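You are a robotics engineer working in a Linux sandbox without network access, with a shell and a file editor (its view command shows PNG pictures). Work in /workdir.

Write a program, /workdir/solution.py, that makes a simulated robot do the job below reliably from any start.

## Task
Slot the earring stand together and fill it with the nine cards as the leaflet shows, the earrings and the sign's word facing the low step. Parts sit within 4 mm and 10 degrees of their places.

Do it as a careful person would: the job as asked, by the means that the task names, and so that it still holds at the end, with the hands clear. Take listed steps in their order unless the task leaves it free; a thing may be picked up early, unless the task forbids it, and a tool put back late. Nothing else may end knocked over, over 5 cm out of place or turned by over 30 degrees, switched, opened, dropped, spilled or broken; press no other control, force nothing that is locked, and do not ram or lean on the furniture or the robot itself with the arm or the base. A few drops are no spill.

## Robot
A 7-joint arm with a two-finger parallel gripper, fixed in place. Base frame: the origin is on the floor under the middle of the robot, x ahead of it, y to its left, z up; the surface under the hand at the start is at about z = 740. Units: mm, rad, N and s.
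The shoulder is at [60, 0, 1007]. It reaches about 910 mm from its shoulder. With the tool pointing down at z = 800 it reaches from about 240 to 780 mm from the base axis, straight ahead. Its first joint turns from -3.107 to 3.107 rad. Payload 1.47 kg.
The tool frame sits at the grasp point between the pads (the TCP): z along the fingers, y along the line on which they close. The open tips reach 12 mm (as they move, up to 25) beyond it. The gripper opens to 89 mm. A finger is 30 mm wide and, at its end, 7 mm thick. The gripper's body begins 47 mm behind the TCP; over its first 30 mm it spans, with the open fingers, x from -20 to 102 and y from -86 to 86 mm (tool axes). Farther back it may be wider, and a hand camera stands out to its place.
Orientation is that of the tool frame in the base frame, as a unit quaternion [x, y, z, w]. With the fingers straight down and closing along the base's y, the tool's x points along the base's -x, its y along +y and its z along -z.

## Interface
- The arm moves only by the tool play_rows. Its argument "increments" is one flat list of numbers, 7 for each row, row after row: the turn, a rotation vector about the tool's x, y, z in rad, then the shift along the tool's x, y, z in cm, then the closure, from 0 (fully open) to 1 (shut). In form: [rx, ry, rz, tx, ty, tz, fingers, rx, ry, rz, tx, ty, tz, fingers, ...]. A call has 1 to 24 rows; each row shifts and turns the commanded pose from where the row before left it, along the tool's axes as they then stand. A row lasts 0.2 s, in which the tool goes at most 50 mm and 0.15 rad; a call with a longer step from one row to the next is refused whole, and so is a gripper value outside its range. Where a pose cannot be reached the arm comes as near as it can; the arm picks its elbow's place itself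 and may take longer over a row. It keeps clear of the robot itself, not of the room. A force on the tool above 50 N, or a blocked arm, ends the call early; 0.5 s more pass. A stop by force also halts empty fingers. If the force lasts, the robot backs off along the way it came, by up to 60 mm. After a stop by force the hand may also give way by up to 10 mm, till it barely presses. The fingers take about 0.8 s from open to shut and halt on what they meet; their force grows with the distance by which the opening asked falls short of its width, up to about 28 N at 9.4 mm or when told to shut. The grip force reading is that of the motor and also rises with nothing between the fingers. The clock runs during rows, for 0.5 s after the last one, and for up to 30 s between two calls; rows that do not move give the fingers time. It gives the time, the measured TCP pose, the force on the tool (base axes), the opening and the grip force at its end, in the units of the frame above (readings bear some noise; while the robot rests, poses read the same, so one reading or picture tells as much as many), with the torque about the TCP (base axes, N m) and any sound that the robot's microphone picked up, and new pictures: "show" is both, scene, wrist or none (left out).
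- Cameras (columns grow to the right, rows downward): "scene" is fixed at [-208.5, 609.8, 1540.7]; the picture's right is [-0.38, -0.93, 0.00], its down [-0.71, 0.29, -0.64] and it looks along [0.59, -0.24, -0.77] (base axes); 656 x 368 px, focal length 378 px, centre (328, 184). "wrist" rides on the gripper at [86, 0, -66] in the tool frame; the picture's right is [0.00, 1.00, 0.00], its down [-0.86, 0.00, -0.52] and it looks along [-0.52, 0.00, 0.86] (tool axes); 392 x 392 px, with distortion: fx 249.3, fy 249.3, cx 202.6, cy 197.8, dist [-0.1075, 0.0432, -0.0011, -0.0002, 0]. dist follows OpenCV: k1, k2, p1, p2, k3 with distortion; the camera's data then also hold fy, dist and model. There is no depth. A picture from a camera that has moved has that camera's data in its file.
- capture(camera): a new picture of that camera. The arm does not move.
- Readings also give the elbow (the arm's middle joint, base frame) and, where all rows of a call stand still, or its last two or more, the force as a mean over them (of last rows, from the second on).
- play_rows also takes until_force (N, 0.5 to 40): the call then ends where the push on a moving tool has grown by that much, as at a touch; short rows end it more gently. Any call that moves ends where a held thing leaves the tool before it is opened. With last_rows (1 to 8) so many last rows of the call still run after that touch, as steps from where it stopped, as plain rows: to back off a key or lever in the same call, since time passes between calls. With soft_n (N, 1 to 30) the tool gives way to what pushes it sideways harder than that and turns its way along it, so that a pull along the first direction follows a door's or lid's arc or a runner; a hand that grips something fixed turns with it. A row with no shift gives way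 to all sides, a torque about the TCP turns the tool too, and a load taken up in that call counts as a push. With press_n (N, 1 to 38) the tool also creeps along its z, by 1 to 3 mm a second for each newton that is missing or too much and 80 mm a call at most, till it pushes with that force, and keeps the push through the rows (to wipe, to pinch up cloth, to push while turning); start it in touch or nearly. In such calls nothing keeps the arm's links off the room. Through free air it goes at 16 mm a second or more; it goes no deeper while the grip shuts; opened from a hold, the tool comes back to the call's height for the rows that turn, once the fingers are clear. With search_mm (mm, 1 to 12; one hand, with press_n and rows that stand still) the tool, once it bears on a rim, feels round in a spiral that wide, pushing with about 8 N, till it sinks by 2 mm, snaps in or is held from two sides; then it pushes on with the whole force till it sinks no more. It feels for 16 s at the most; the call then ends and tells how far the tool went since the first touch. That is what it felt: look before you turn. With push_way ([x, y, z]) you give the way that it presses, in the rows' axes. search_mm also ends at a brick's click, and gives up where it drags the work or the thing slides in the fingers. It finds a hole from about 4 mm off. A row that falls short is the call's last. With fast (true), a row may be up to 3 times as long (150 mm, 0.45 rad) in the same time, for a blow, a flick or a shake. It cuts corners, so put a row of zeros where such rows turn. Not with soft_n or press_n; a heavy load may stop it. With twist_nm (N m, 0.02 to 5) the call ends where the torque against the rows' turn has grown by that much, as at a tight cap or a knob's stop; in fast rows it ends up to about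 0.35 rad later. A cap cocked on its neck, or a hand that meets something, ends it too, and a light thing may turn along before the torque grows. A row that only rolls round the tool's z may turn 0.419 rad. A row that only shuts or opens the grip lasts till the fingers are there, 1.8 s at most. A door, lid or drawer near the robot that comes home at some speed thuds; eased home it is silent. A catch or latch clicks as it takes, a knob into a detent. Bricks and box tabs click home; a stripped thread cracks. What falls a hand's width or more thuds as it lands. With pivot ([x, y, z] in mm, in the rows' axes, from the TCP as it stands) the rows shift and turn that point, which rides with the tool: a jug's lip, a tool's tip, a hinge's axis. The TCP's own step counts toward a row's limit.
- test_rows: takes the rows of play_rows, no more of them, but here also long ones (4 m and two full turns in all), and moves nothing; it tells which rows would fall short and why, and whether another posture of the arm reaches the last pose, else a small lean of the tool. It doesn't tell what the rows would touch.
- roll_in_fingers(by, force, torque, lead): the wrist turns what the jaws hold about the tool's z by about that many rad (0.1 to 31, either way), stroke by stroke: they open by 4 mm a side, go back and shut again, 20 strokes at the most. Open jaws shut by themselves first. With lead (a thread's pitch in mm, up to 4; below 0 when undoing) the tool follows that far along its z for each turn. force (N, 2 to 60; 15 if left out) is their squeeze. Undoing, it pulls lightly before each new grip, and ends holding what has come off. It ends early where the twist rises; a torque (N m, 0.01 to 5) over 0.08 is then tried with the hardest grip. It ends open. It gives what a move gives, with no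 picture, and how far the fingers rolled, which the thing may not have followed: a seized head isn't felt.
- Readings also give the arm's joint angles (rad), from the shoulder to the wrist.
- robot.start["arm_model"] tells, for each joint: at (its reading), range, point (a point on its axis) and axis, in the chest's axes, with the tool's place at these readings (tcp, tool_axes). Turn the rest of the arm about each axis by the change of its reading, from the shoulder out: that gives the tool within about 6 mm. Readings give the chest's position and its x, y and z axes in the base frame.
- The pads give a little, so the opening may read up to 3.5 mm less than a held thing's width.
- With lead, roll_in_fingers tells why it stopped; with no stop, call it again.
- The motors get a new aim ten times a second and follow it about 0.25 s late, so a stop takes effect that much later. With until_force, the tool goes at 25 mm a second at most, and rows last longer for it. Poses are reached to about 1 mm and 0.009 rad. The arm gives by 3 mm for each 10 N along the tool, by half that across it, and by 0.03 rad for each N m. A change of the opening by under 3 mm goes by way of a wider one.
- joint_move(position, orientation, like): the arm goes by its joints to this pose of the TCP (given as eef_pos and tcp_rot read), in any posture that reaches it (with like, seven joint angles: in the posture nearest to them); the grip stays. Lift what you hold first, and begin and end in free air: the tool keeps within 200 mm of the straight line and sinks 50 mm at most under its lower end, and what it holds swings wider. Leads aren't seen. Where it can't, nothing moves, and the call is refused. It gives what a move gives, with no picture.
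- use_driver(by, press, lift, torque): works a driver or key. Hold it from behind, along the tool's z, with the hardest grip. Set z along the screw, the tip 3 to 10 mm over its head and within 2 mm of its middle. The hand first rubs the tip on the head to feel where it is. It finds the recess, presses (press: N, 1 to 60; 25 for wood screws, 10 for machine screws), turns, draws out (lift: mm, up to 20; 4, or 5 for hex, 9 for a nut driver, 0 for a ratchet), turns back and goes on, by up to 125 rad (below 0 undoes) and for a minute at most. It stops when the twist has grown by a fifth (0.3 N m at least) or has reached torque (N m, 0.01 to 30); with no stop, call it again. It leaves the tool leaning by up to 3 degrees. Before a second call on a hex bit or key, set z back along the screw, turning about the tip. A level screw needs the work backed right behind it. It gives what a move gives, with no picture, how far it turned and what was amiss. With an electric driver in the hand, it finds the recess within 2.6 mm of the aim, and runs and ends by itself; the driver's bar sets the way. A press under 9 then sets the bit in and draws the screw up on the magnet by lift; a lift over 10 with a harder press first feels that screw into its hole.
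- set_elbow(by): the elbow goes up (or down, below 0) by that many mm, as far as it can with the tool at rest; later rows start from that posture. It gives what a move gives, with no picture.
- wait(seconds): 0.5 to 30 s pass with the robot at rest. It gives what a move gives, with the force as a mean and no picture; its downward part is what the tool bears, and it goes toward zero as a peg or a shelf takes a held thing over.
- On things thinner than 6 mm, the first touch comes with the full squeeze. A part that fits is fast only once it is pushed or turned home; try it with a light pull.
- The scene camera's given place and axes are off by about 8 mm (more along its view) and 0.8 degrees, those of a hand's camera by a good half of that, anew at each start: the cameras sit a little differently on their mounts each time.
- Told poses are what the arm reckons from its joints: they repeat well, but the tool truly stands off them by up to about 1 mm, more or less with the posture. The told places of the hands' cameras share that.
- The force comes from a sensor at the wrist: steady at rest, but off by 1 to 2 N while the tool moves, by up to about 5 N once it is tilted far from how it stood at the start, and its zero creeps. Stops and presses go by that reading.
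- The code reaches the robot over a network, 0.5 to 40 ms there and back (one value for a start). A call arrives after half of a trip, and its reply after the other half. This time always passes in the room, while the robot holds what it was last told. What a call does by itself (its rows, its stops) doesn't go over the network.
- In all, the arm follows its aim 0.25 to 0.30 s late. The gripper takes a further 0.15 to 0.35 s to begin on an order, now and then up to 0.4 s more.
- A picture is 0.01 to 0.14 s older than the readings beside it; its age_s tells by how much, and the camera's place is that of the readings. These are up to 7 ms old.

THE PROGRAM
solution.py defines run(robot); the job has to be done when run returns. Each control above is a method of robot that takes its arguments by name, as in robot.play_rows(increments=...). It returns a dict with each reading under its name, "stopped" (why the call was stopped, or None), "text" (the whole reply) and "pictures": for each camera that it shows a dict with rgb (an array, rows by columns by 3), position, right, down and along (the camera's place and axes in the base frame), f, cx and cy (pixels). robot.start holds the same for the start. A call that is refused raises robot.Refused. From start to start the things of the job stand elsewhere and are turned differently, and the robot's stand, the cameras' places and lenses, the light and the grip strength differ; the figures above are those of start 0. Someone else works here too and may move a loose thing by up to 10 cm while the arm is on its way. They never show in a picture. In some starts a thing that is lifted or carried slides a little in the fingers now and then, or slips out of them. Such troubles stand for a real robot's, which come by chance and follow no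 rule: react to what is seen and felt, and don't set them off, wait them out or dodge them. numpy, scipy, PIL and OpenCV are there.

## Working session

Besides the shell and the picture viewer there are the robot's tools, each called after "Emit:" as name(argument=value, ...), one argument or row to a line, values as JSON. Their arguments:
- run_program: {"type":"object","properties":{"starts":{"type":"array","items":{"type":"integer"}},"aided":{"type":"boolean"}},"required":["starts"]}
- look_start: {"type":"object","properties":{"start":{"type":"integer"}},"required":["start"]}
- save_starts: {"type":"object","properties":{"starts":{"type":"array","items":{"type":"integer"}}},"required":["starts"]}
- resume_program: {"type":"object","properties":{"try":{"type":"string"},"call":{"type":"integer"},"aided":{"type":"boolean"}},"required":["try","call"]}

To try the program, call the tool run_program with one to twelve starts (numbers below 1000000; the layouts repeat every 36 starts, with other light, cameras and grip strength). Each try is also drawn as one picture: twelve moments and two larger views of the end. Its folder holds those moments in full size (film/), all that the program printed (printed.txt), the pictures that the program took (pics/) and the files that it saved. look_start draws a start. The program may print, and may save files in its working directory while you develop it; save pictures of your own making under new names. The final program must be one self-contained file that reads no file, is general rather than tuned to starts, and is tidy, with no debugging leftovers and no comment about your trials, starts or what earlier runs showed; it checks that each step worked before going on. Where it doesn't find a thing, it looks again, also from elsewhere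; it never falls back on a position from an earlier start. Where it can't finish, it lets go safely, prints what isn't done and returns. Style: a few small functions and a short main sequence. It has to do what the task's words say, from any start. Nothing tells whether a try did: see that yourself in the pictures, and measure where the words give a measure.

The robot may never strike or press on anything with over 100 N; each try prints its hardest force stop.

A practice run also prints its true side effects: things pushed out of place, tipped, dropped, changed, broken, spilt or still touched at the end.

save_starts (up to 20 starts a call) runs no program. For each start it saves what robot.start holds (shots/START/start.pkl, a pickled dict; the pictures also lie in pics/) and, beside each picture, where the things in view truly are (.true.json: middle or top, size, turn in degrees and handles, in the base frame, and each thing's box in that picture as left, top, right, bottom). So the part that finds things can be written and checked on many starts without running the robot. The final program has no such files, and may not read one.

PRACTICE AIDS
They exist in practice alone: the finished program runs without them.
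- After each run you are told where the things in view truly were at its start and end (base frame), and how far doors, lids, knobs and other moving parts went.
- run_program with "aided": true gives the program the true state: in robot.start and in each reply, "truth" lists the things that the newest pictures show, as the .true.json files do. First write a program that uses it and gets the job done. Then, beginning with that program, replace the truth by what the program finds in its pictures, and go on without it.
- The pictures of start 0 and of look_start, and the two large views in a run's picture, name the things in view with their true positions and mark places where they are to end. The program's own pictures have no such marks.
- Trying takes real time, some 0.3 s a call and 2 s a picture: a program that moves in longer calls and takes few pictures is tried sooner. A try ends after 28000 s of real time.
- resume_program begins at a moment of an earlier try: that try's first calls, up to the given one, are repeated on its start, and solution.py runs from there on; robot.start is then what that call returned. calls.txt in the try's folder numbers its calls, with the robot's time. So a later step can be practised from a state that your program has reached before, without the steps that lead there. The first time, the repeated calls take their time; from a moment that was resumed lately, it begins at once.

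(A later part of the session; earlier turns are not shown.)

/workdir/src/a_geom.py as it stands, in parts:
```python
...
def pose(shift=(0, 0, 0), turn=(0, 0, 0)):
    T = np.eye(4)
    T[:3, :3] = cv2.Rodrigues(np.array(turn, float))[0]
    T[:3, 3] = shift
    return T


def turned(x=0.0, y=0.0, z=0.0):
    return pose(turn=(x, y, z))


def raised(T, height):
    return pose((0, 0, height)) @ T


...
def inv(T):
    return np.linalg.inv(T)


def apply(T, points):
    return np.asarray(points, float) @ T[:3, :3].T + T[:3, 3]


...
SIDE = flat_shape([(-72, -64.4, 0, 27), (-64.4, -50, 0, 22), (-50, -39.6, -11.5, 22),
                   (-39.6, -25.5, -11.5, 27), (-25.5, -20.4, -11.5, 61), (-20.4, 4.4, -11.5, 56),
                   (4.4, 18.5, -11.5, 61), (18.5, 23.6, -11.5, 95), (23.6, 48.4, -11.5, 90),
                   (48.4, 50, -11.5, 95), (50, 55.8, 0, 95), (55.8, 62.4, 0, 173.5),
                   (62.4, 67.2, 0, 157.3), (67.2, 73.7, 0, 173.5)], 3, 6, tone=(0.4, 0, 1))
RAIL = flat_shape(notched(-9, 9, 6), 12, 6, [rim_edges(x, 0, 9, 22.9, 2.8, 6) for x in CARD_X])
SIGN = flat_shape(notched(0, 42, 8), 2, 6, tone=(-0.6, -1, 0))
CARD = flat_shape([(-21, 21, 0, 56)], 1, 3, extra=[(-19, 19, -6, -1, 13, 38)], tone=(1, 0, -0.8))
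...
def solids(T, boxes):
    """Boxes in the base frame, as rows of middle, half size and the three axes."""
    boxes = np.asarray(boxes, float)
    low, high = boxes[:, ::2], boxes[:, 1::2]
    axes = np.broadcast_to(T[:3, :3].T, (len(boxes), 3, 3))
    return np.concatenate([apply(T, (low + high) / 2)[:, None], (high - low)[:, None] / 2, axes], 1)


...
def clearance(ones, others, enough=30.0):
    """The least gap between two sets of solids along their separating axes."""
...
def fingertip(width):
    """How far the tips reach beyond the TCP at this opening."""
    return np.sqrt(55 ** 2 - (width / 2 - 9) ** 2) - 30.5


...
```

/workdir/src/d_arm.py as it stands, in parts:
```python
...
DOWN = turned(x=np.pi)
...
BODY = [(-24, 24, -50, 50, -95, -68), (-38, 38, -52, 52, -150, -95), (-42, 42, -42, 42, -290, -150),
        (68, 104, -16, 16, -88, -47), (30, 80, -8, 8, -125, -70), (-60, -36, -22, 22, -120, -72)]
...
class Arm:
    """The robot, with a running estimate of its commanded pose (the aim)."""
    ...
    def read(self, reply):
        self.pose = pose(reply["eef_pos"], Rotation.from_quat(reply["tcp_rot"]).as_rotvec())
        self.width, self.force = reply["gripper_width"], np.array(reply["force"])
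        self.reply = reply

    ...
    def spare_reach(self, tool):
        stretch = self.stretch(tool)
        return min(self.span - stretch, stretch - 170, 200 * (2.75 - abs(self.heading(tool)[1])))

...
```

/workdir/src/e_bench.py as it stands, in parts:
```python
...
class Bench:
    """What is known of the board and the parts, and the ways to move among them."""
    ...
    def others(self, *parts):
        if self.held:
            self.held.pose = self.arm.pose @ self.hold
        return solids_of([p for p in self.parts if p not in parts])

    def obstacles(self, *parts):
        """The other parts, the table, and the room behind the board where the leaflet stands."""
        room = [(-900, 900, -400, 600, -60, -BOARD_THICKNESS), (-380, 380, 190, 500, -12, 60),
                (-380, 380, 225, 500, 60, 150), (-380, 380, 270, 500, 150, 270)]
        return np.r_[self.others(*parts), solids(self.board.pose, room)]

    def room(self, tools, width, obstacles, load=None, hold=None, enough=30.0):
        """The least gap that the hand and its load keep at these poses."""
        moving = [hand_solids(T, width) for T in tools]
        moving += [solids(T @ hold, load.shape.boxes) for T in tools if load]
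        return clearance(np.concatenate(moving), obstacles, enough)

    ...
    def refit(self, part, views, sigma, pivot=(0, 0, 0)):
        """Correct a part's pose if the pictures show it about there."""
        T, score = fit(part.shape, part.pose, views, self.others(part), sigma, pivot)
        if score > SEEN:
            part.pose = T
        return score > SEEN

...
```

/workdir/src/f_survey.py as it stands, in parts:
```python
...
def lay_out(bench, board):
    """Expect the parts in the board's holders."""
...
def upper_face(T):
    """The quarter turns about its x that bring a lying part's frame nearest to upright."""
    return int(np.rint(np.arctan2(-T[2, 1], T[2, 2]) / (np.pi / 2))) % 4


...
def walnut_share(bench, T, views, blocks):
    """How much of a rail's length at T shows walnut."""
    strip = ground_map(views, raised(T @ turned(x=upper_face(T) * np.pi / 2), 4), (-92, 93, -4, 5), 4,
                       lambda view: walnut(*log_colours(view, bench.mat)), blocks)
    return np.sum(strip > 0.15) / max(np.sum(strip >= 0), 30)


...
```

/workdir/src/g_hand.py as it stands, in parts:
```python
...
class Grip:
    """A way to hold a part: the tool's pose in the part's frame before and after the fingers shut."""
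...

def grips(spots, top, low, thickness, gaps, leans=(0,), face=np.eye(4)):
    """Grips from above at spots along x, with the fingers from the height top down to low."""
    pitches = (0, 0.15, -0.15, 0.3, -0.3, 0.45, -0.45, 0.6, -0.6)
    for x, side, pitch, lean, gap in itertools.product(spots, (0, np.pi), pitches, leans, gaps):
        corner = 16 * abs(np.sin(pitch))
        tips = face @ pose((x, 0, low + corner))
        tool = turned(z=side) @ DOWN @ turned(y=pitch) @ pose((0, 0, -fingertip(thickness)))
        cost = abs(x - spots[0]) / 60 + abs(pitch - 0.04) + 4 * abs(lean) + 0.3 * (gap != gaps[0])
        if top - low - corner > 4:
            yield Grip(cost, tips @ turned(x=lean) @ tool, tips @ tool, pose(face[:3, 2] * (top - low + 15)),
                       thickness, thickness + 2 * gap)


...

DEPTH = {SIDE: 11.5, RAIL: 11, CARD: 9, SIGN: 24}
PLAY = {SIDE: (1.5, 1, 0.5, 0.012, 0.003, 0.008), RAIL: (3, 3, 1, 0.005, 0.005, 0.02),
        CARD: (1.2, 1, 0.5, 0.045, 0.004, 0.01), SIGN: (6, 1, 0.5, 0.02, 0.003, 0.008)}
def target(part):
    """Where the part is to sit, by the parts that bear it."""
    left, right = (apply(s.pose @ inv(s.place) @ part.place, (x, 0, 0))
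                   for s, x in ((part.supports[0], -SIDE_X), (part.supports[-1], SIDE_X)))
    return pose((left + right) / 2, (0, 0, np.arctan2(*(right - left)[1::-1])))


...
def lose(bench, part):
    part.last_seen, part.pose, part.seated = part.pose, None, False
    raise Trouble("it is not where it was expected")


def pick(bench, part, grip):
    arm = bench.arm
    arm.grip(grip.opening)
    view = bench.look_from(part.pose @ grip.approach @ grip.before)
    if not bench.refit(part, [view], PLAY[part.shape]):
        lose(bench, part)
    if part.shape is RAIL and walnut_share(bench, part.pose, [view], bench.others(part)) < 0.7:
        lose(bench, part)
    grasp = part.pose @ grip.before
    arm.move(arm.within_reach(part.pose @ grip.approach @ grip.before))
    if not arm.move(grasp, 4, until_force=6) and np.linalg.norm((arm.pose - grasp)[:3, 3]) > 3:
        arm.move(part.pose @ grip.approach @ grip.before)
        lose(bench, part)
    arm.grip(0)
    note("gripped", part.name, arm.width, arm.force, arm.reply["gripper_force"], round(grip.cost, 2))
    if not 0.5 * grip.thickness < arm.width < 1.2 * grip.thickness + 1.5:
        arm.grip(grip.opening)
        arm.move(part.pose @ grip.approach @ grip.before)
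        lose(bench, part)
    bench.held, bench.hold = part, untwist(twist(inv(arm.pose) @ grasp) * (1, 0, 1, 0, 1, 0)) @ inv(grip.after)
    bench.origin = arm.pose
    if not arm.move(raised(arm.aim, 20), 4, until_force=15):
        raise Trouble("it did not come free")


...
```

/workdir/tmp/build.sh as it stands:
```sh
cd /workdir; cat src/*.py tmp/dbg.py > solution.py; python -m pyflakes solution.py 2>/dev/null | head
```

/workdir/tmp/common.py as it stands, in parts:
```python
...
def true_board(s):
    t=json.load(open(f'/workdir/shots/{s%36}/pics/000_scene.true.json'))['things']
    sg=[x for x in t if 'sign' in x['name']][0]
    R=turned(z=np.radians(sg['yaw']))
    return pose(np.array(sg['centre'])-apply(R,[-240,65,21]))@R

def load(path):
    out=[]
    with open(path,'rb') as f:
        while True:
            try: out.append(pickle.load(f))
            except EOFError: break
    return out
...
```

View /workdir/tmp/v.png

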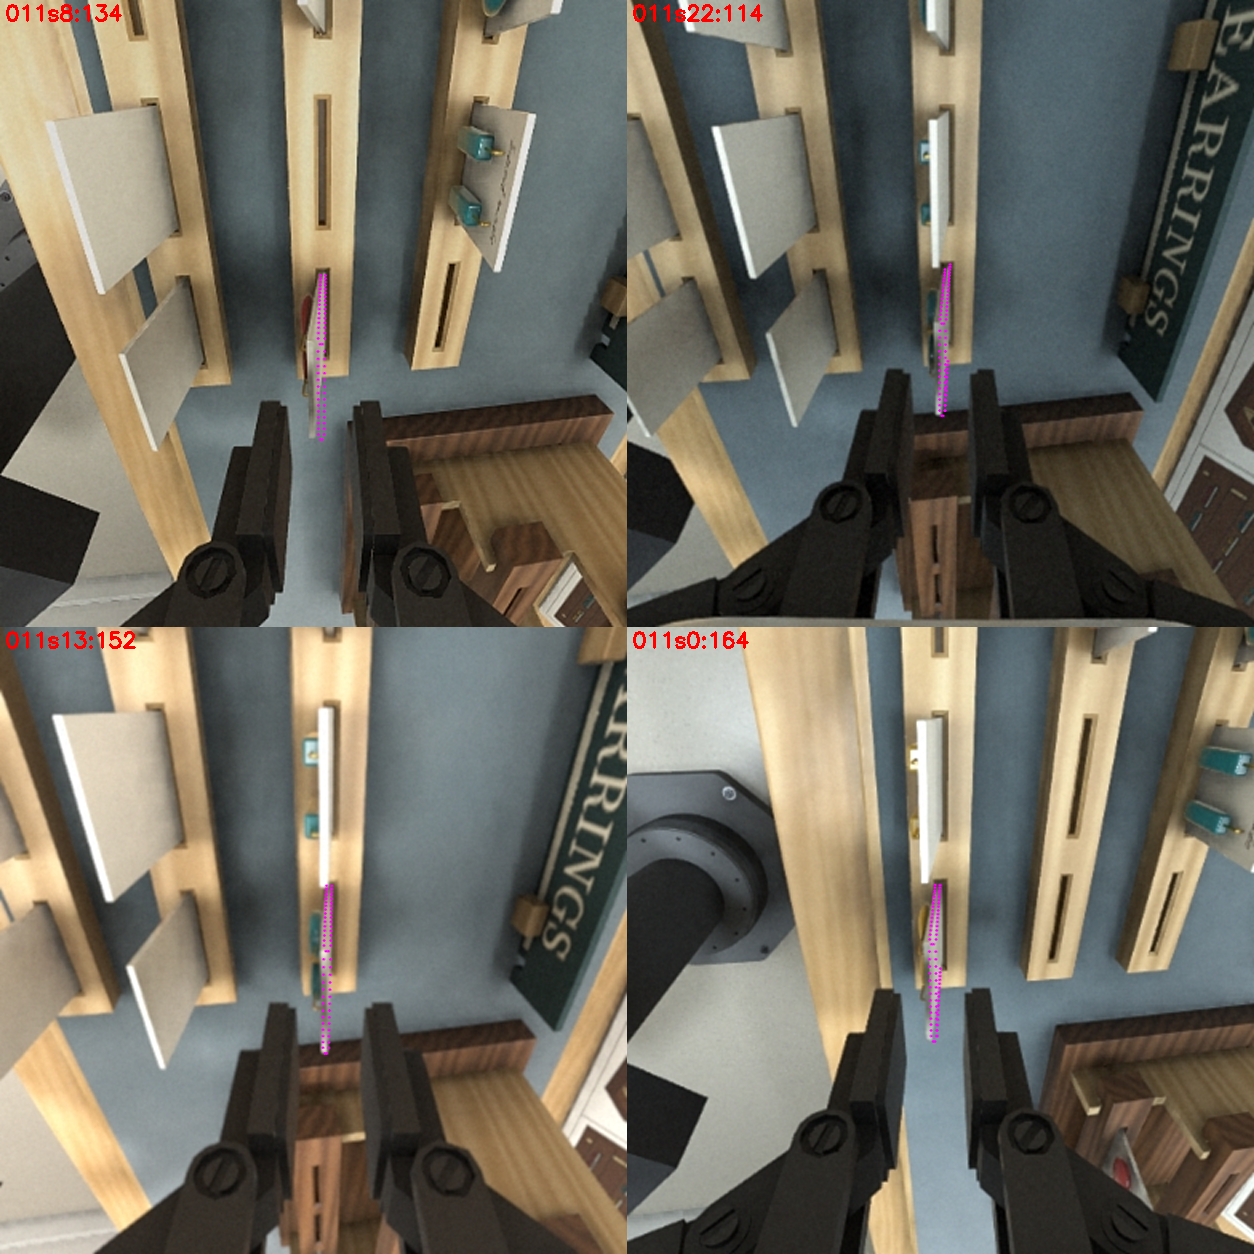

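```bash
cd /workdir && cat > tmp/t11.py <<'EOF'
exec(open('tmp/common.py').read())
class R: pass
for s in range(36):
    B=true_board(s)
    r=R(); r.start=pickle.load(open(f'shots/{s}/start.pkl','rb')); a=Arm(r)
    out=[]
    for x in json.load(open(f'shots/{s}/pics/000_scene.true.json'))['things']:
        if 'rail' in x['name']:
            T=inv(B)@pose(x['centre'],(0,0,np.radians(x['yaw'])))
            out.append('(%4d %4d %3d y%4d t%2d)'%(*T[:3,3].round(),round(np.degrees(np.arctan2(T[1,0],T[0,0]))),x['tilt']))
    print(s,apply(inv(B),a.shoulder).round(),' '.join(out))
print(a.span,a.wrist_back,a.wrist_aside)
print(r.start['arm_model'])
EOF
python tmp/t11.py
```

```text
0 [  97. -572.  255.] ( 202 -189   6 y-172 t21) ( 244 -105   9 y   0 t 0) ( 155   33   9 y  80 t 0)
1 [  97. -623.  255.] ( 244 -161   9 y   0 t 0) ( 374   23  -3 y -90 t 0) ( 245  -52   9 y   0 t 0)
2 [ 205. -505.  255.] ( 115 -204  -3 y-178 t 0) ( 224 -126   9 y 161 t 0) ( 245  -52   9 y   0 t 0)
3 [ 147. -523.  255.] ( 195 -159   9 y  -9 t 0) ( 333   89   9 y -99 t 0) ( 244  -52   9 y   0 t 0)
4 [  97. -572.  255.] ( 121 -144   9 y   4 t 0) ( 251  -76   9 y-166 t 0) ( 253   91   9 y -87 t 0)
5 [ 205. -505.  255.] ( 146 -185   8 y  -9 t23) ( 350  -82   9 y -95 t 0) ( -40  119   9 y-179 t 0)
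6 [  97. -572.  255.] ( 253 -199  -3 y 179 t 0) ( 288 -114   9 y-177 t 0) ( 240   43   9 y  85 t 0)
7 [  97. -523.  255.] ( 245 -160   9 y   0 t 0) ( 264 -114   9 y 180 t 0) ( 374   18   5 y -79 t16)
8 [ 147. -523.  255.] ( 244 -161   9 y   0 t 0) ( 244 -105   9 y   0 t 0) ( 244  -52   9 y   0 t 0)
9 [  97. -623.  255.] ( 244 -161   9 y   0 t 0) ( 331 -100   9 y 176 t 0) ( 259   93   9 y  88 t 0)
10 [ 197. -573.  255.] ( 244 -161   9 y   0 t 0) ( 245 -106   9 y   0 t 0) ( 245  -52   9 y   0 t 0)
11 [  47. -573.  255.] ( 304 -155   9 y-174 t 0) ( 245 -106   9 y   0 t 0) ( 245  -52   9 y   0 t 0)
12 [  48. -523.  255.] ( 245 -160   9 y   0 t 0) ( 245 -106   9 y   0 t 0) ( 245  -52   9 y   0 t 0)
13 [ 197. -573.  255.] ( 213 -173   9 y-168 t 0) ( 245 -106   9 y   0 t 0) ( 384  120   0 y  88 t90)
14 [ 147. -622.  255.] ( 245 -160   9 y   0 t 0) ( 267 -101   9 y-177 t 0) ( 245  -52   9 y   0 t 0)
15 [  97. -523.  255.] ( 245 -160   9 y   0 t 0) ( 245 -106   9 y   0 t 0) ( 245  -52   9 y   0 t 0)
16 [  97. -523.  255.] (  92 -171   9 y  -4 t 0) ( 304 -120   9 y-178 t 0) ( 282  -76   9 y  -2 t 0)
17 [  97. -523.  255.] (  70  122   9 y -10 t 0) ( 306 -105   9 y   0 t 0) ( 345  132   9 y  98 t 7)
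18 [  47. -573.  255.] ( 190 -184   8 y  11 t21) ( 245 -106   9 y   0 t 0) ( 358   37   9 y  94 t 0)
19 [  47. -472.  255.] ( 218 -177   9 y 177 t 0) ( 210 -127   9 y   3 t 0) ( 244  -52   9 y   0 t 0)
20 [ 197. -573.  255.] ( 115 -201  -3 y  -3 t 0) ( 245 -106   9 y   0 t 0) ( 363   83   8 y 114 t13)
21 [ 198. -522.  255.] ( 188 -155   9 y  -7 t 0) ( 245 -106   9 y   0 t 0) ( 245  -52   9 y   0 t 0)
22 [  97. -473.  255.] ( 244 -161   9 y   0 t 0) ( 245 -106   9 y   0 t 0) ( 245  -52   9 y   0 t 0)
23 [ 147. -472.  255.] ( 131 -185   8 y  13 t19) ( 245 -106   9 y   0 t 0) ( 245  -52   9 y   0 t 0)
24 [  47. -573.  255.] ( 261 -197  -3 y 179 t 0) ( 141   25   9 y  95 t 0) ( 383   43   2 y -82 t34)
25 [  48. -522.  255.] ( 245 -160   9 y   0 t 0) ( 245 -106   9 y   0 t 0) ( 349   56   9 y  96 t 0)
26 [ 148. -472.  255.] ( 181 -177   9 y   5 t 0) ( 245 -106   9 y   0 t 0) ( 343   36   9 y -81 t 0)
27 [ 147. -622.  255.] ( 245 -160   9 y   0 t 0) ( 311 -118   9 y   2 t 0) ( 372   52   7 y -68 t11)
28 [  47. -573.  255.] (  73 -203  -3 y-179 t 0) ( 345 -154   9 y  33 t 0) ( 245  -52   9 y   0 t 0)
29 [ 148. -573.  255.] ( 245 -160   9 y   0 t 0) ( 245 -106   9 y   0 t 0) ( 382   76   0 y -91 t90)
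30 [ 205. -505.  255.] ( 370   85   7 y -71 t13) ( 222 -156   9 y-149 t 0) ( 245  -52   9 y   0 t 0)
31 [  97. -572.  255.] ( 317 -204   0 y-173 t90) ( 244 -105   9 y   0 t 0) ( 244  -52   9 y   0 t 0)
32 [ 198. -523.  255.] ( 181 -189   6 y 171 t20) ( 159 -116   9 y 180 t 0) ( 245  -52   9 y   0 t 0)
33 [ 197. -573.  255.] ( 244 -161   9 y   0 t 0) ( 245 -106   9 y   0 t 0) ( 245  -52   9 y   0 t 0)
34 [ 155. -455.  255.] ( 172 -162   9 y-175 t 0) ( 225 -105   9 y   4 t 0) ( 245  -52   9 y   0 t 0)
35 [ 148. -473.  255.] ( -28 -108   9 y   1 t 0) ( 245 -106   9 y   0 t 0) ( 245  -52   9 y   0 t 0)
648.7942565324361 246.80716999999999 75.99809765282355
{'at': [1.8771, -0.3276, 0.0199, 2.10207, 0.00593, 1.36712, -1.24669], 'range': [[-3.05433, 3.05433], [-2.02458, 2.05949], [-3.05433, 3.05433], [-0.05236, 3.15905], [-3.05433, 3.05433], [-1.65806, 3.10669], [-3.05433, 3.05433]], 'point': [[60.0, 0.0, 0.0], [60.0, 0.0, 0.0], [88.4, -89.9, 277.4], [72.4, -42.8, 294.3], [-39.7, 289.9, 300.9], [-39.7, 289.9, 300.9], [-63.9, 361.9, 203.9]], 'axis': [[0.0, 0.0, 1.0], [-0.9535, -0.3015, 0.0], [0.097, -0.3068, 0.9468], [-0.9476, -0.3194, -0.0064], [-0.3116, 0.9284, -0.2023], [-0.948, -0.3183, -0.0007], [0.0006, 0.0003, -1.0]], 'slides': [False, False, False, False, False, False, False], 'tcp': [-63.8, 362.0, 54.1], 'tool_axes': [[-1.0, 0.0002, -0.0006], [0.0002, 1.0, 0.0003], [0.0006, 0.0003, -1.0]]}
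```

View /workdir/runs/011_start13/film.png

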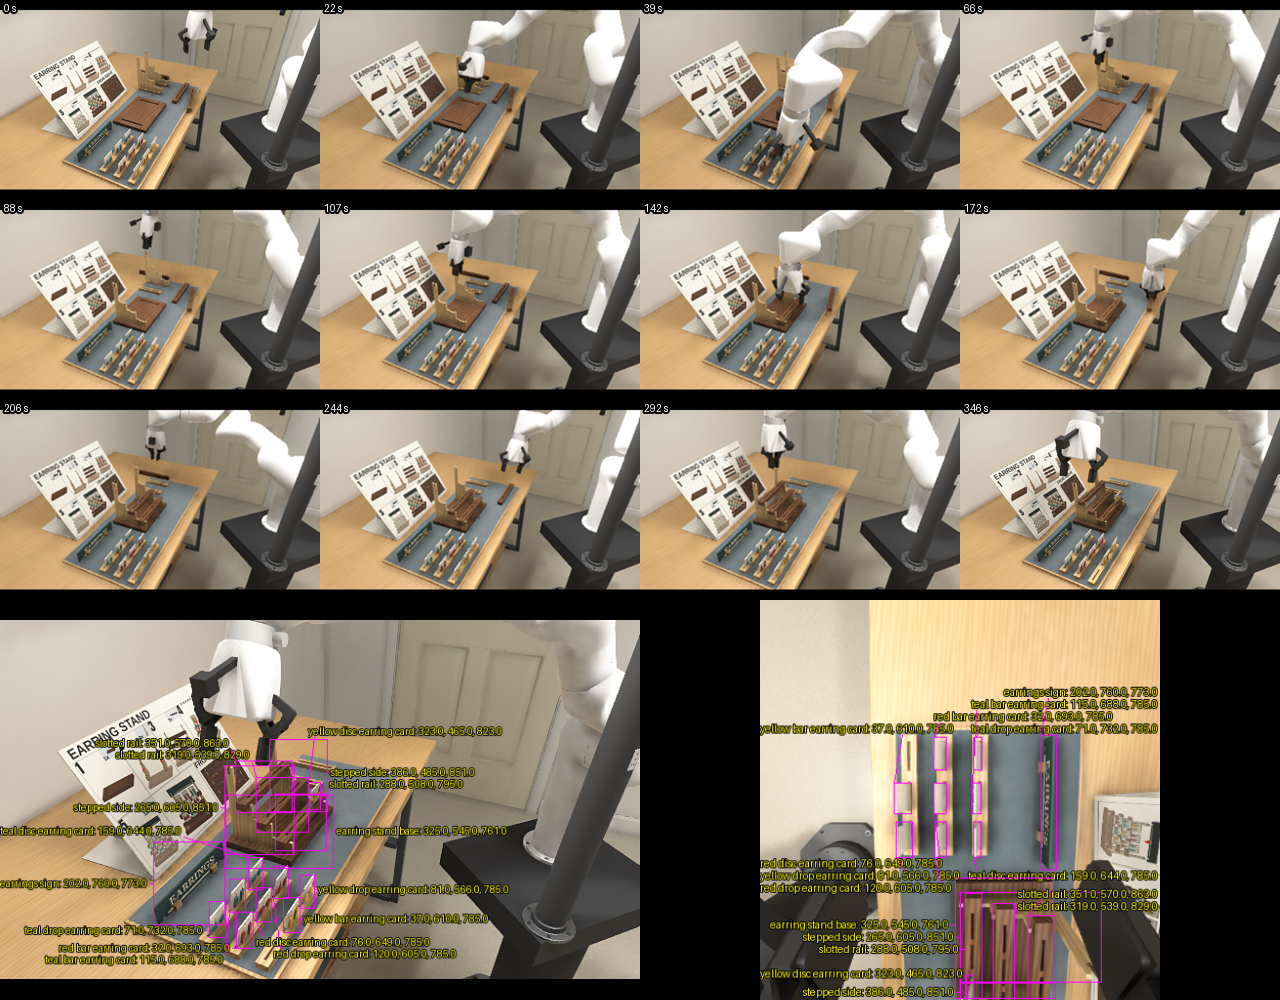

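```bash
cd /workdir && cat > tmp/moves.py <<'EOF'
# things that changed place (aided runs)
exec(open('/workdir/tmp/common.py').read())
for d in sys.argv[1:]:
    s=int(d.rstrip('/').split('start')[1].split('_')[0]); TB=true_board(s)
    L=load(f'{d}/log.pkl'); seen=[]
    print(d)
    for i,(n,k,r) in enumerate(L):
        for x in r.get('truth') or []:
            if 'rail' in x['name'] or 'base' in x['name']:
                c=apply(inv(TB),x['centre'])
                if c[2]<15 and not any(nm==x['name'] and np.linalg.norm(c-p)<3 for nm,p in seen):
                    seen.append((x['name'],c))
                    if i: print('  ',i,r.get('time'),x['name'],c.round(),x['yaw'],x['tilt'])
EOF
python tmp/moves.py runs/010_* runs/011_*
cat > tmp/t12.py <<'EOF'
exec(open('tmp/common.py').read())
class R: pass
for s in (14,1,10):
    r=R(); r.start=pickle.load(open(f'shots/{s}/start.pkl','rb')); b=Bench(r); B=true_board(s); lay_out(b,B); b.base.pose=raised(B,18)
    for p in b.parts[2:-1]: p.pose=target(p)
    obs=b.obstacles(b.sign); print(s)
    for lean in (0,0.07,0.14):
      for x in (-18,0,18,36,54):
        row=[]
        for pitch in (.3,.38,.45,.52,.6,.68,.75):
            corner=16*np.sin(pitch); tips=pose((x,0,17+corner))
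            best=None
            for side,pp in ((np.pi,pitch),(np.pi,-pitch)):
                tool=turned(z=side)@DOWN@turned(y=pp)@pose((0,0,-fingertip(4)))
                T=b.sign.pose@tips@turned(x=lean)@tool
                sp=min(b.arm.spare_reach(T),b.arm.spare_reach(raised(T,40)))
                if best is None or sp>best[0]: best=(sp,b.room([T,raised(T,40)],24,obs,enough=30),clearance(solids(T,BODY),obs,50))
            row.append('%4d/%3d'%(best[0],best[2]))
        print(lean,'%3d'%x,*row)
EOF
python tmp/t12.py
```

```text
runs/010_start12
   1 3.9 earring stand base [ 0. -0.  9.] -45.0 0
runs/010_start15
runs/010_start22
   1 3.8 earring stand base [-0. -1.  9.] -45.0 0
   78 165.2 slotted rail [ 235. -100.    9.] -52.0 0
   80 166.2 slotted rail [233. -83.   9.] -49.0 0
runs/011_start0
runs/011_start13
   105 231.2 slotted rail [ 244. -127.   14.] 135.0 29
   106 232.8 slotted rail [ 244. -135.    9.] 135.0 0
runs/011_start22
   2 6.5 earring stand base [-0. -1.  9.] -45.0 0
runs/011_start8
14
0 -18  -38/ 50  -29/ 50  -22/ 38  -15/ 22   -9/  4   -3/-13    0/-29
0   0  -30/ 44  -22/ 34  -15/ 21   -9/  7   -3/ -9    2/-27    5/-39
0  18  -23/ 27  -15/ 17   -9/  5   -3/ -8    2/-24    7/-39   10/-39
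0  36  -16/ 10   -9/  0   -3/-10    2/-24    8/-31   12/-30   15/-30
0  54  -10/ -5   -3/-13    2/-22    7/-24   12/-31   17/-40   19/-48
0.07 -18  -22/ 50  -14/ 50   -7/ 38   -1/ 22    4/  4    8/-13   11/-29
0.07   0  -14/ 44   -6/ 33    0/ 21    5/  7   10/-10   14/-27   17/-42
0.07  18   -7/ 26    0/ 16    6/  5   11/ -8   16/-24   20/-41   22/-41
0.07  36    0/  9    6/  0   12/-10   17/-24   22/-31   25/-30   27/-30
0.07  54    6/ -7   12/-13   18/-22   22/-25   27/-31   30/-40   32/-48
0.14 -18   -7/ 50    0/ 49    7/ 38   12/ 22   17/  5   21/-13   23/-28
0.14   0    0/ 43    8/ 32   14/ 22   19/  7   23/ -9   27/-27   29/-36
0.14  18    8/ 26   15/ 15   21/  5   25/ -8   30/-24   33/-35   34/-35
0.14  36   15/  9   22/  0   27/-10   32/-23   35/-31   38/-31   39/-33
0.14  54   22/ -8   28/-17   33/-21   37/-23   41/-31   43/-40   44/-48
1
0 -18  -19/ 50  -11/ 50   -5/ 38    0/ 22    6/  4   10/-13   13/-29
0   0  -12/ 44   -5/ 34    0/ 21    5/  7   11/ -9   15/-27   18/-39
0  18   -6/ 27    0/ 17    5/  5   10/ -8   15/-24   19/-39   21/-39
0  36    0/ 10    5/  0   10/-10   15/-24   19/-31   23/-30   25/-30
0  54    4/ -4   10/-13   15/-22   19/-24   23/-31   26/-40   28/-48
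0.07 -18   -2/ 50    4/ 50   10/ 38   15/ 22   20/  4   23/-13   26/-29
0.07   0    3/ 44   10/ 33   16/ 21   20/  7   25/-10   28/-27   30/-42
0.07  18   10/ 26   16/ 16   21/  5   26/ -8   30/-24   33/-41   34/-41
0.07  36   16/  9   22/  0   26/-10   30/-24   34/-31   37/-30   38/-30
0.07  54   21/ -7   27/-13   31/-22   34/-25   38/-31   40/-40   41/-48
0.14 -18   13/ 50   20/ 49   25/ 38   29/ 22   33/  5   36/-13   38/-28
0.14   0   20/ 43   26/ 32   31/ 22   35/  7   39/ -9   41/-27   42/-36
0.14  18   26/ 26   32/ 15   37/  5   40/ -8   44/-24   46/-35   46/-35
0.14  36   32/  9   38/  0   42/-10   45/-23   48/-31   50/-31   50/-33
0.14  54   38/ -8   43/-17   47/-21   50/-23   52/-31   53/-40   53/-48
10
0 -18  -18/ 50   -7/ 50    0/ 38    8/ 22   16/  4   22/-13   27/-29
0   0   -9/ 44    0/ 34    8/ 21   16/  7   24/ -9   30/-27   34/-39
0  18    0/ 27    9/ 17   16/  5   24/ -8   31/-24   37/-39   41/-39
0  36    7/ 10   17/  0   24/-10   31/-24   38/-31   44/-30   48/-30
0  54   15/ -5   24/-13   31/-22   38/-24   44/-31   50/-40   53/-48
0.07 -18   -3/ 50    6/ 50   14/ 38   22/ 22   29/  4   34/-13   38/-29
0.07   0    6/ 44   15/ 33   23/ 21   30/  7   37/-10   42/-27   46/-42
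0.07  18   15/ 26   24/ 16   31/  5   38/ -8   44/-24   49/-41   53/-41
0.07  36   23/  9   32/  0   39/-10   45/-24   51/-31   56/-30   59/-30
0.07  54   31/ -7   40/-13   46/-22   52/-25   58/-31   62/-40   65/-48
0.14 -18   11/ 50   21/ 49   28/ 38   35/ 22   41/  5   46/-13   49/-28
0.14   0   21/ 43   30/ 32   37/ 22   43/  7   49/ -9   54/-27   57/-36
0.14  18   30/ 26   38/ 15   45/  5   51/ -8   57/-24   61/-35   64/-35
0.14  36   38/  9   47/  0   53/-10   59/-23   64/-31   68/-31   71/-33
0.14  54   47/ -8   55/-17   61/-21   66/-23   71/-31   75/-40   77/-48
```

```bash
cd /workdir && python - <<'EOF'
import re
s=open('src/g_hand.py').read()
a=s.index('def grips(spots'); b=s.index('DEPTH = {')
s=s[:a]+'''def grips(spots, top, low, thickness, gaps, leans=(0,), hinge=0.0, face=np.eye(4), extra=0.0):
    """Grips from above at spots along x, with the fingers from the height top down to low."""
    pitches = (0, 0.15, -0.15, 0.3, -0.3, 0.45, -0.45, 0.6, -0.6)
    for x, side, pitch, lean, gap in itertools.product(spots, (0, np.pi), pitches, leans, gaps):
        corner = 16 * abs(np.sin(pitch))
        tool = pose((x, 0, low + corner), (0, 0, side)) @ DOWN @ turned(y=pitch) @ pose((0, 0, -fingertip(thickness)))
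        leaning = pose((0, 0, hinge), (lean, 0, 0)) @ pose((0, 0, -hinge))
        cost = extra + abs(x - spots[0]) / 60 + abs(pitch - 0.04) + 4 * abs(lean) + 0.3 * (gap != gaps[0])
        if top - low - corner > 4:
            yield Grip(cost, face @ leaning @ tool, face @ tool, pose(face[:3, 2] * (top - low + 15)),
                       thickness, thickness + 2 * gap)


def grips_on(shape, T):
    along, leans = (0, 18, -18, 36, -36, 54, -54), (0, 0.2, -0.2)
    if shape is SIDE:
        return grips([62], 173.5, 138, 6, [10])
    if shape is CARD:
        return grips([0], 56, 40, 2, [8])
    if shape is SIGN:
        return grips(along[:5], 42, 17, 4, [10], (0, 0.07, -0.07, 0.14, -0.14), 6)
    turns = upper_face(T)
    face = turned(x=turns * np.pi / 2)
    top, thickness = (12, 18) if turns % 2 else (9, 24)
    shallow = grips(along, top, top - 5.5, thickness, [4], face=face, extra=0.4)
    if turns == 0:
        low = min(-6 + 14 * abs(T[2, 1]), 0)
        return [*grips(along, top, low, thickness, [6, 3.5], leans, low), *shallow]
    return [*grips(along, top, top - 9, thickness, [4], leans, top - 9, face), *shallow]


'''+s[b:]
s=s.replace('''    if not bench.refit(part, [view], PLAY[part.shape]):
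        lose(bench, part)
    if part.shape is RAIL and walnut_share(bench, part.pose, [view], bench.others(part)) < 0.7:
        lose(bench, part)
''','''    seen = bench.refit(part, [view], PLAY[part.shape])
    if part.shape is RAIL and not (seen and walnut_share(bench, part.pose, [view], bench.others(part)) > 0.7):
        lose(bench, part)
''')
open('src/g_hand.py','w').write(s)
EOF
python tmp/t10.py; sh tmp/build.sh
```

```text
0 0.1 0.3 0.1 0.1 0.9 0.1 0.1 0.1 0.1 0.1 0.1 0.1 0.1 0.1 0.3 0.4
1 0.3 0.4 0.1 2.2 0.5 0.1 0.1 0.1 0.1 0.1 0.1 0.1 0.1 0.1 1.8 1.7
2 0.1 0.1 1.3 0.1 0.5 0.1 0.1 0.1 0.1 0.1 0.1 0.1 0.1 0.1 0.2 1.2
3 0.1 0.1 0.1 0.1 0.5 0.1 0.1 0.1 0.1 0.1 0.1 0.1 0.1 0.1 0.1 0.4
4 0.1 0.3 0.1 0.1 0.9 0.1 0.1 0.1 0.1 0.1 0.1 0.1 0.1 0.1 0.3 0.5
5 0.1 0.1 0.3 0.1 0.5 0.1 0.1 0.1 0.1 0.1 0.1 0.1 0.1 0.1 0.2 0.4
6 0.1 0.3 2.1 0.1 0.5 0.1 0.1 0.1 0.1 0.1 0.1 0.1 0.1 0.1 0.3 2.9
7 0.1 0.1 0.1 0.1 0.6 0.1 0.1 0.1 0.1 0.1 0.1 0.1 0.1 0.1 0.1 0.4
8 0.1 0.1 0.1 0.1 0.5 0.1 0.1 0.1 0.1 0.1 0.1 0.1 0.1 0.1 0.1 0.4
9 0.3 0.4 0.1 0.1 1.4 0.1 0.1 0.1 0.1 0.1 0.1 0.1 0.1 0.1 1.8 0.9
10 0.1 0.1 0.1 0.1 0.5 0.1 0.1 0.1 0.1 0.1 0.1 0.1 0.1 0.1 0.7 0.4
11 0.1 0.3 0.1 0.1 0.5 0.1 0.1 0.1 0.1 0.1 0.1 0.1 0.1 0.1 0.1 0.4
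12 0.1 0.1 0.1 0.1 0.5 0.1 0.1 0.1 0.1 0.1 0.1 0.1 0.1 0.1 0.1 0.4
13 0.1 0.1 0.1 0.1 [roll 0.7 [ 245. -125.   15.]] 0.5 0.1 0.1 0.1 0.1 0.1 0.1 0.1 0.1 0.1 0.7 0.5
14 0.3 0.4 0.1 0.1 0.5 0.1 0.1 0.1 0.1 0.1 0.1 0.1 0.1 0.2 2.1 0.5
15 0.1 0.1 0.1 0.1 0.5 0.1 0.1 0.1 0.1 0.1 0.1 0.1 0.1 0.1 0.1 0.4
16 0.1 0.1 0.1 0.5 0.5 0.1 0.1 0.1 0.1 0.1 0.1 0.1 0.1 0.1 0.1 0.5
17 0.1 0.1 0.3 0.1 0.6 0.1 0.1 0.1 0.1 0.1 0.1 0.1 0.1 0.1 0.1 0.4
18 0.1 0.3 0.1 0.1 0.6 0.1 0.1 0.1 0.1 0.1 0.1 0.1 0.1 0.1 0.1 0.4
19 0.1 0.1 0.1 0.1 0.5 0.1 0.1 0.1 0.1 0.1 0.1 0.1 0.1 0.1 0.1 0.4
20 0.1 0.1 2.1 0.1 0.6 0.1 0.1 0.1 0.1 0.1 0.1 0.1 0.1 0.1 0.7 3.1
21 0.1 0.1 0.1 0.1 0.5 0.1 0.1 0.1 0.1 0.1 0.1 0.1 0.1 0.1 0.3 0.4
22 0.1 0.1 0.1 0.1 0.5 0.1 0.1 0.1 0.1 0.1 0.1 0.1 0.1 0.1 0.1 0.4
23 0.1 0.1 1.1 0.1 0.5 0.1 0.1 0.1 0.1 0.1 0.1 0.1 0.1 0.1 0.1 0.6
24 [mv 0.4] 0.1 0.3 2.1 0.1 1.7 0.1 0.1 0.1 0.1 0.1 0.1 0.1 0.1 0.1 0.1 3.5
25 0.1 0.1 0.1 0.1 0.6 0.1 0.1 0.1 0.1 0.1 0.1 0.1 0.1 0.1 0.1 0.4
26 0.1 0.1 0.1 0.1 0.5 0.1 0.1 0.1 0.1 0.1 0.1 0.1 0.1 0.1 0.1 0.4
27 0.3 0.4 0.5 0.1 0.7 0.1 0.1 0.1 0.1 0.1 0.1 0.1 0.1 0.2 2.1 0.6
28 0.1 0.3 2.1 0.1 0.5 0.1 0.1 0.1 0.1 0.1 0.1 0.1 0.1 0.1 0.1 3.1
29 0.1 0.1 0.1 0.1 [roll 0.4 [ 245. -125.   15.]] 0.5 0.1 0.1 0.1 0.1 0.1 0.1 0.1 0.1 0.1 0.4 0.4
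30 0.1 0.1 0.1 0.1 0.5 0.1 0.1 0.1 0.1 0.1 0.1 0.1 0.1 0.1 0.2 0.4
31 0.1 0.3 [roll 0.4 [  -0. -125.   15.]] 0.1 0.1 0.5 0.1 0.1 0.1 0.1 0.1 0.1 0.1 0.1 0.1 0.3 0.4
32 0.1 0.1 0.3 0.1 0.5 0.1 0.1 0.1 0.1 0.1 0.1 0.1 0.1 0.1 0.3 0.4
33 0.1 0.1 0.1 0.1 0.5 0.1 0.1 0.1 0.1 0.1 0.1 0.1 0.1 0.1 0.7 0.4
34 0.1 0.1 0.1 0.1 0.5 0.1 0.1 0.1 0.1 0.1 0.1 0.1 0.1 0.1 0.1 0.4
35 0.1 0.1 0.5 0.1 0.5 0.1 0.1 0.1 0.1 0.1 0.1 0.1 0.1 0.1 0.1 0.5
```

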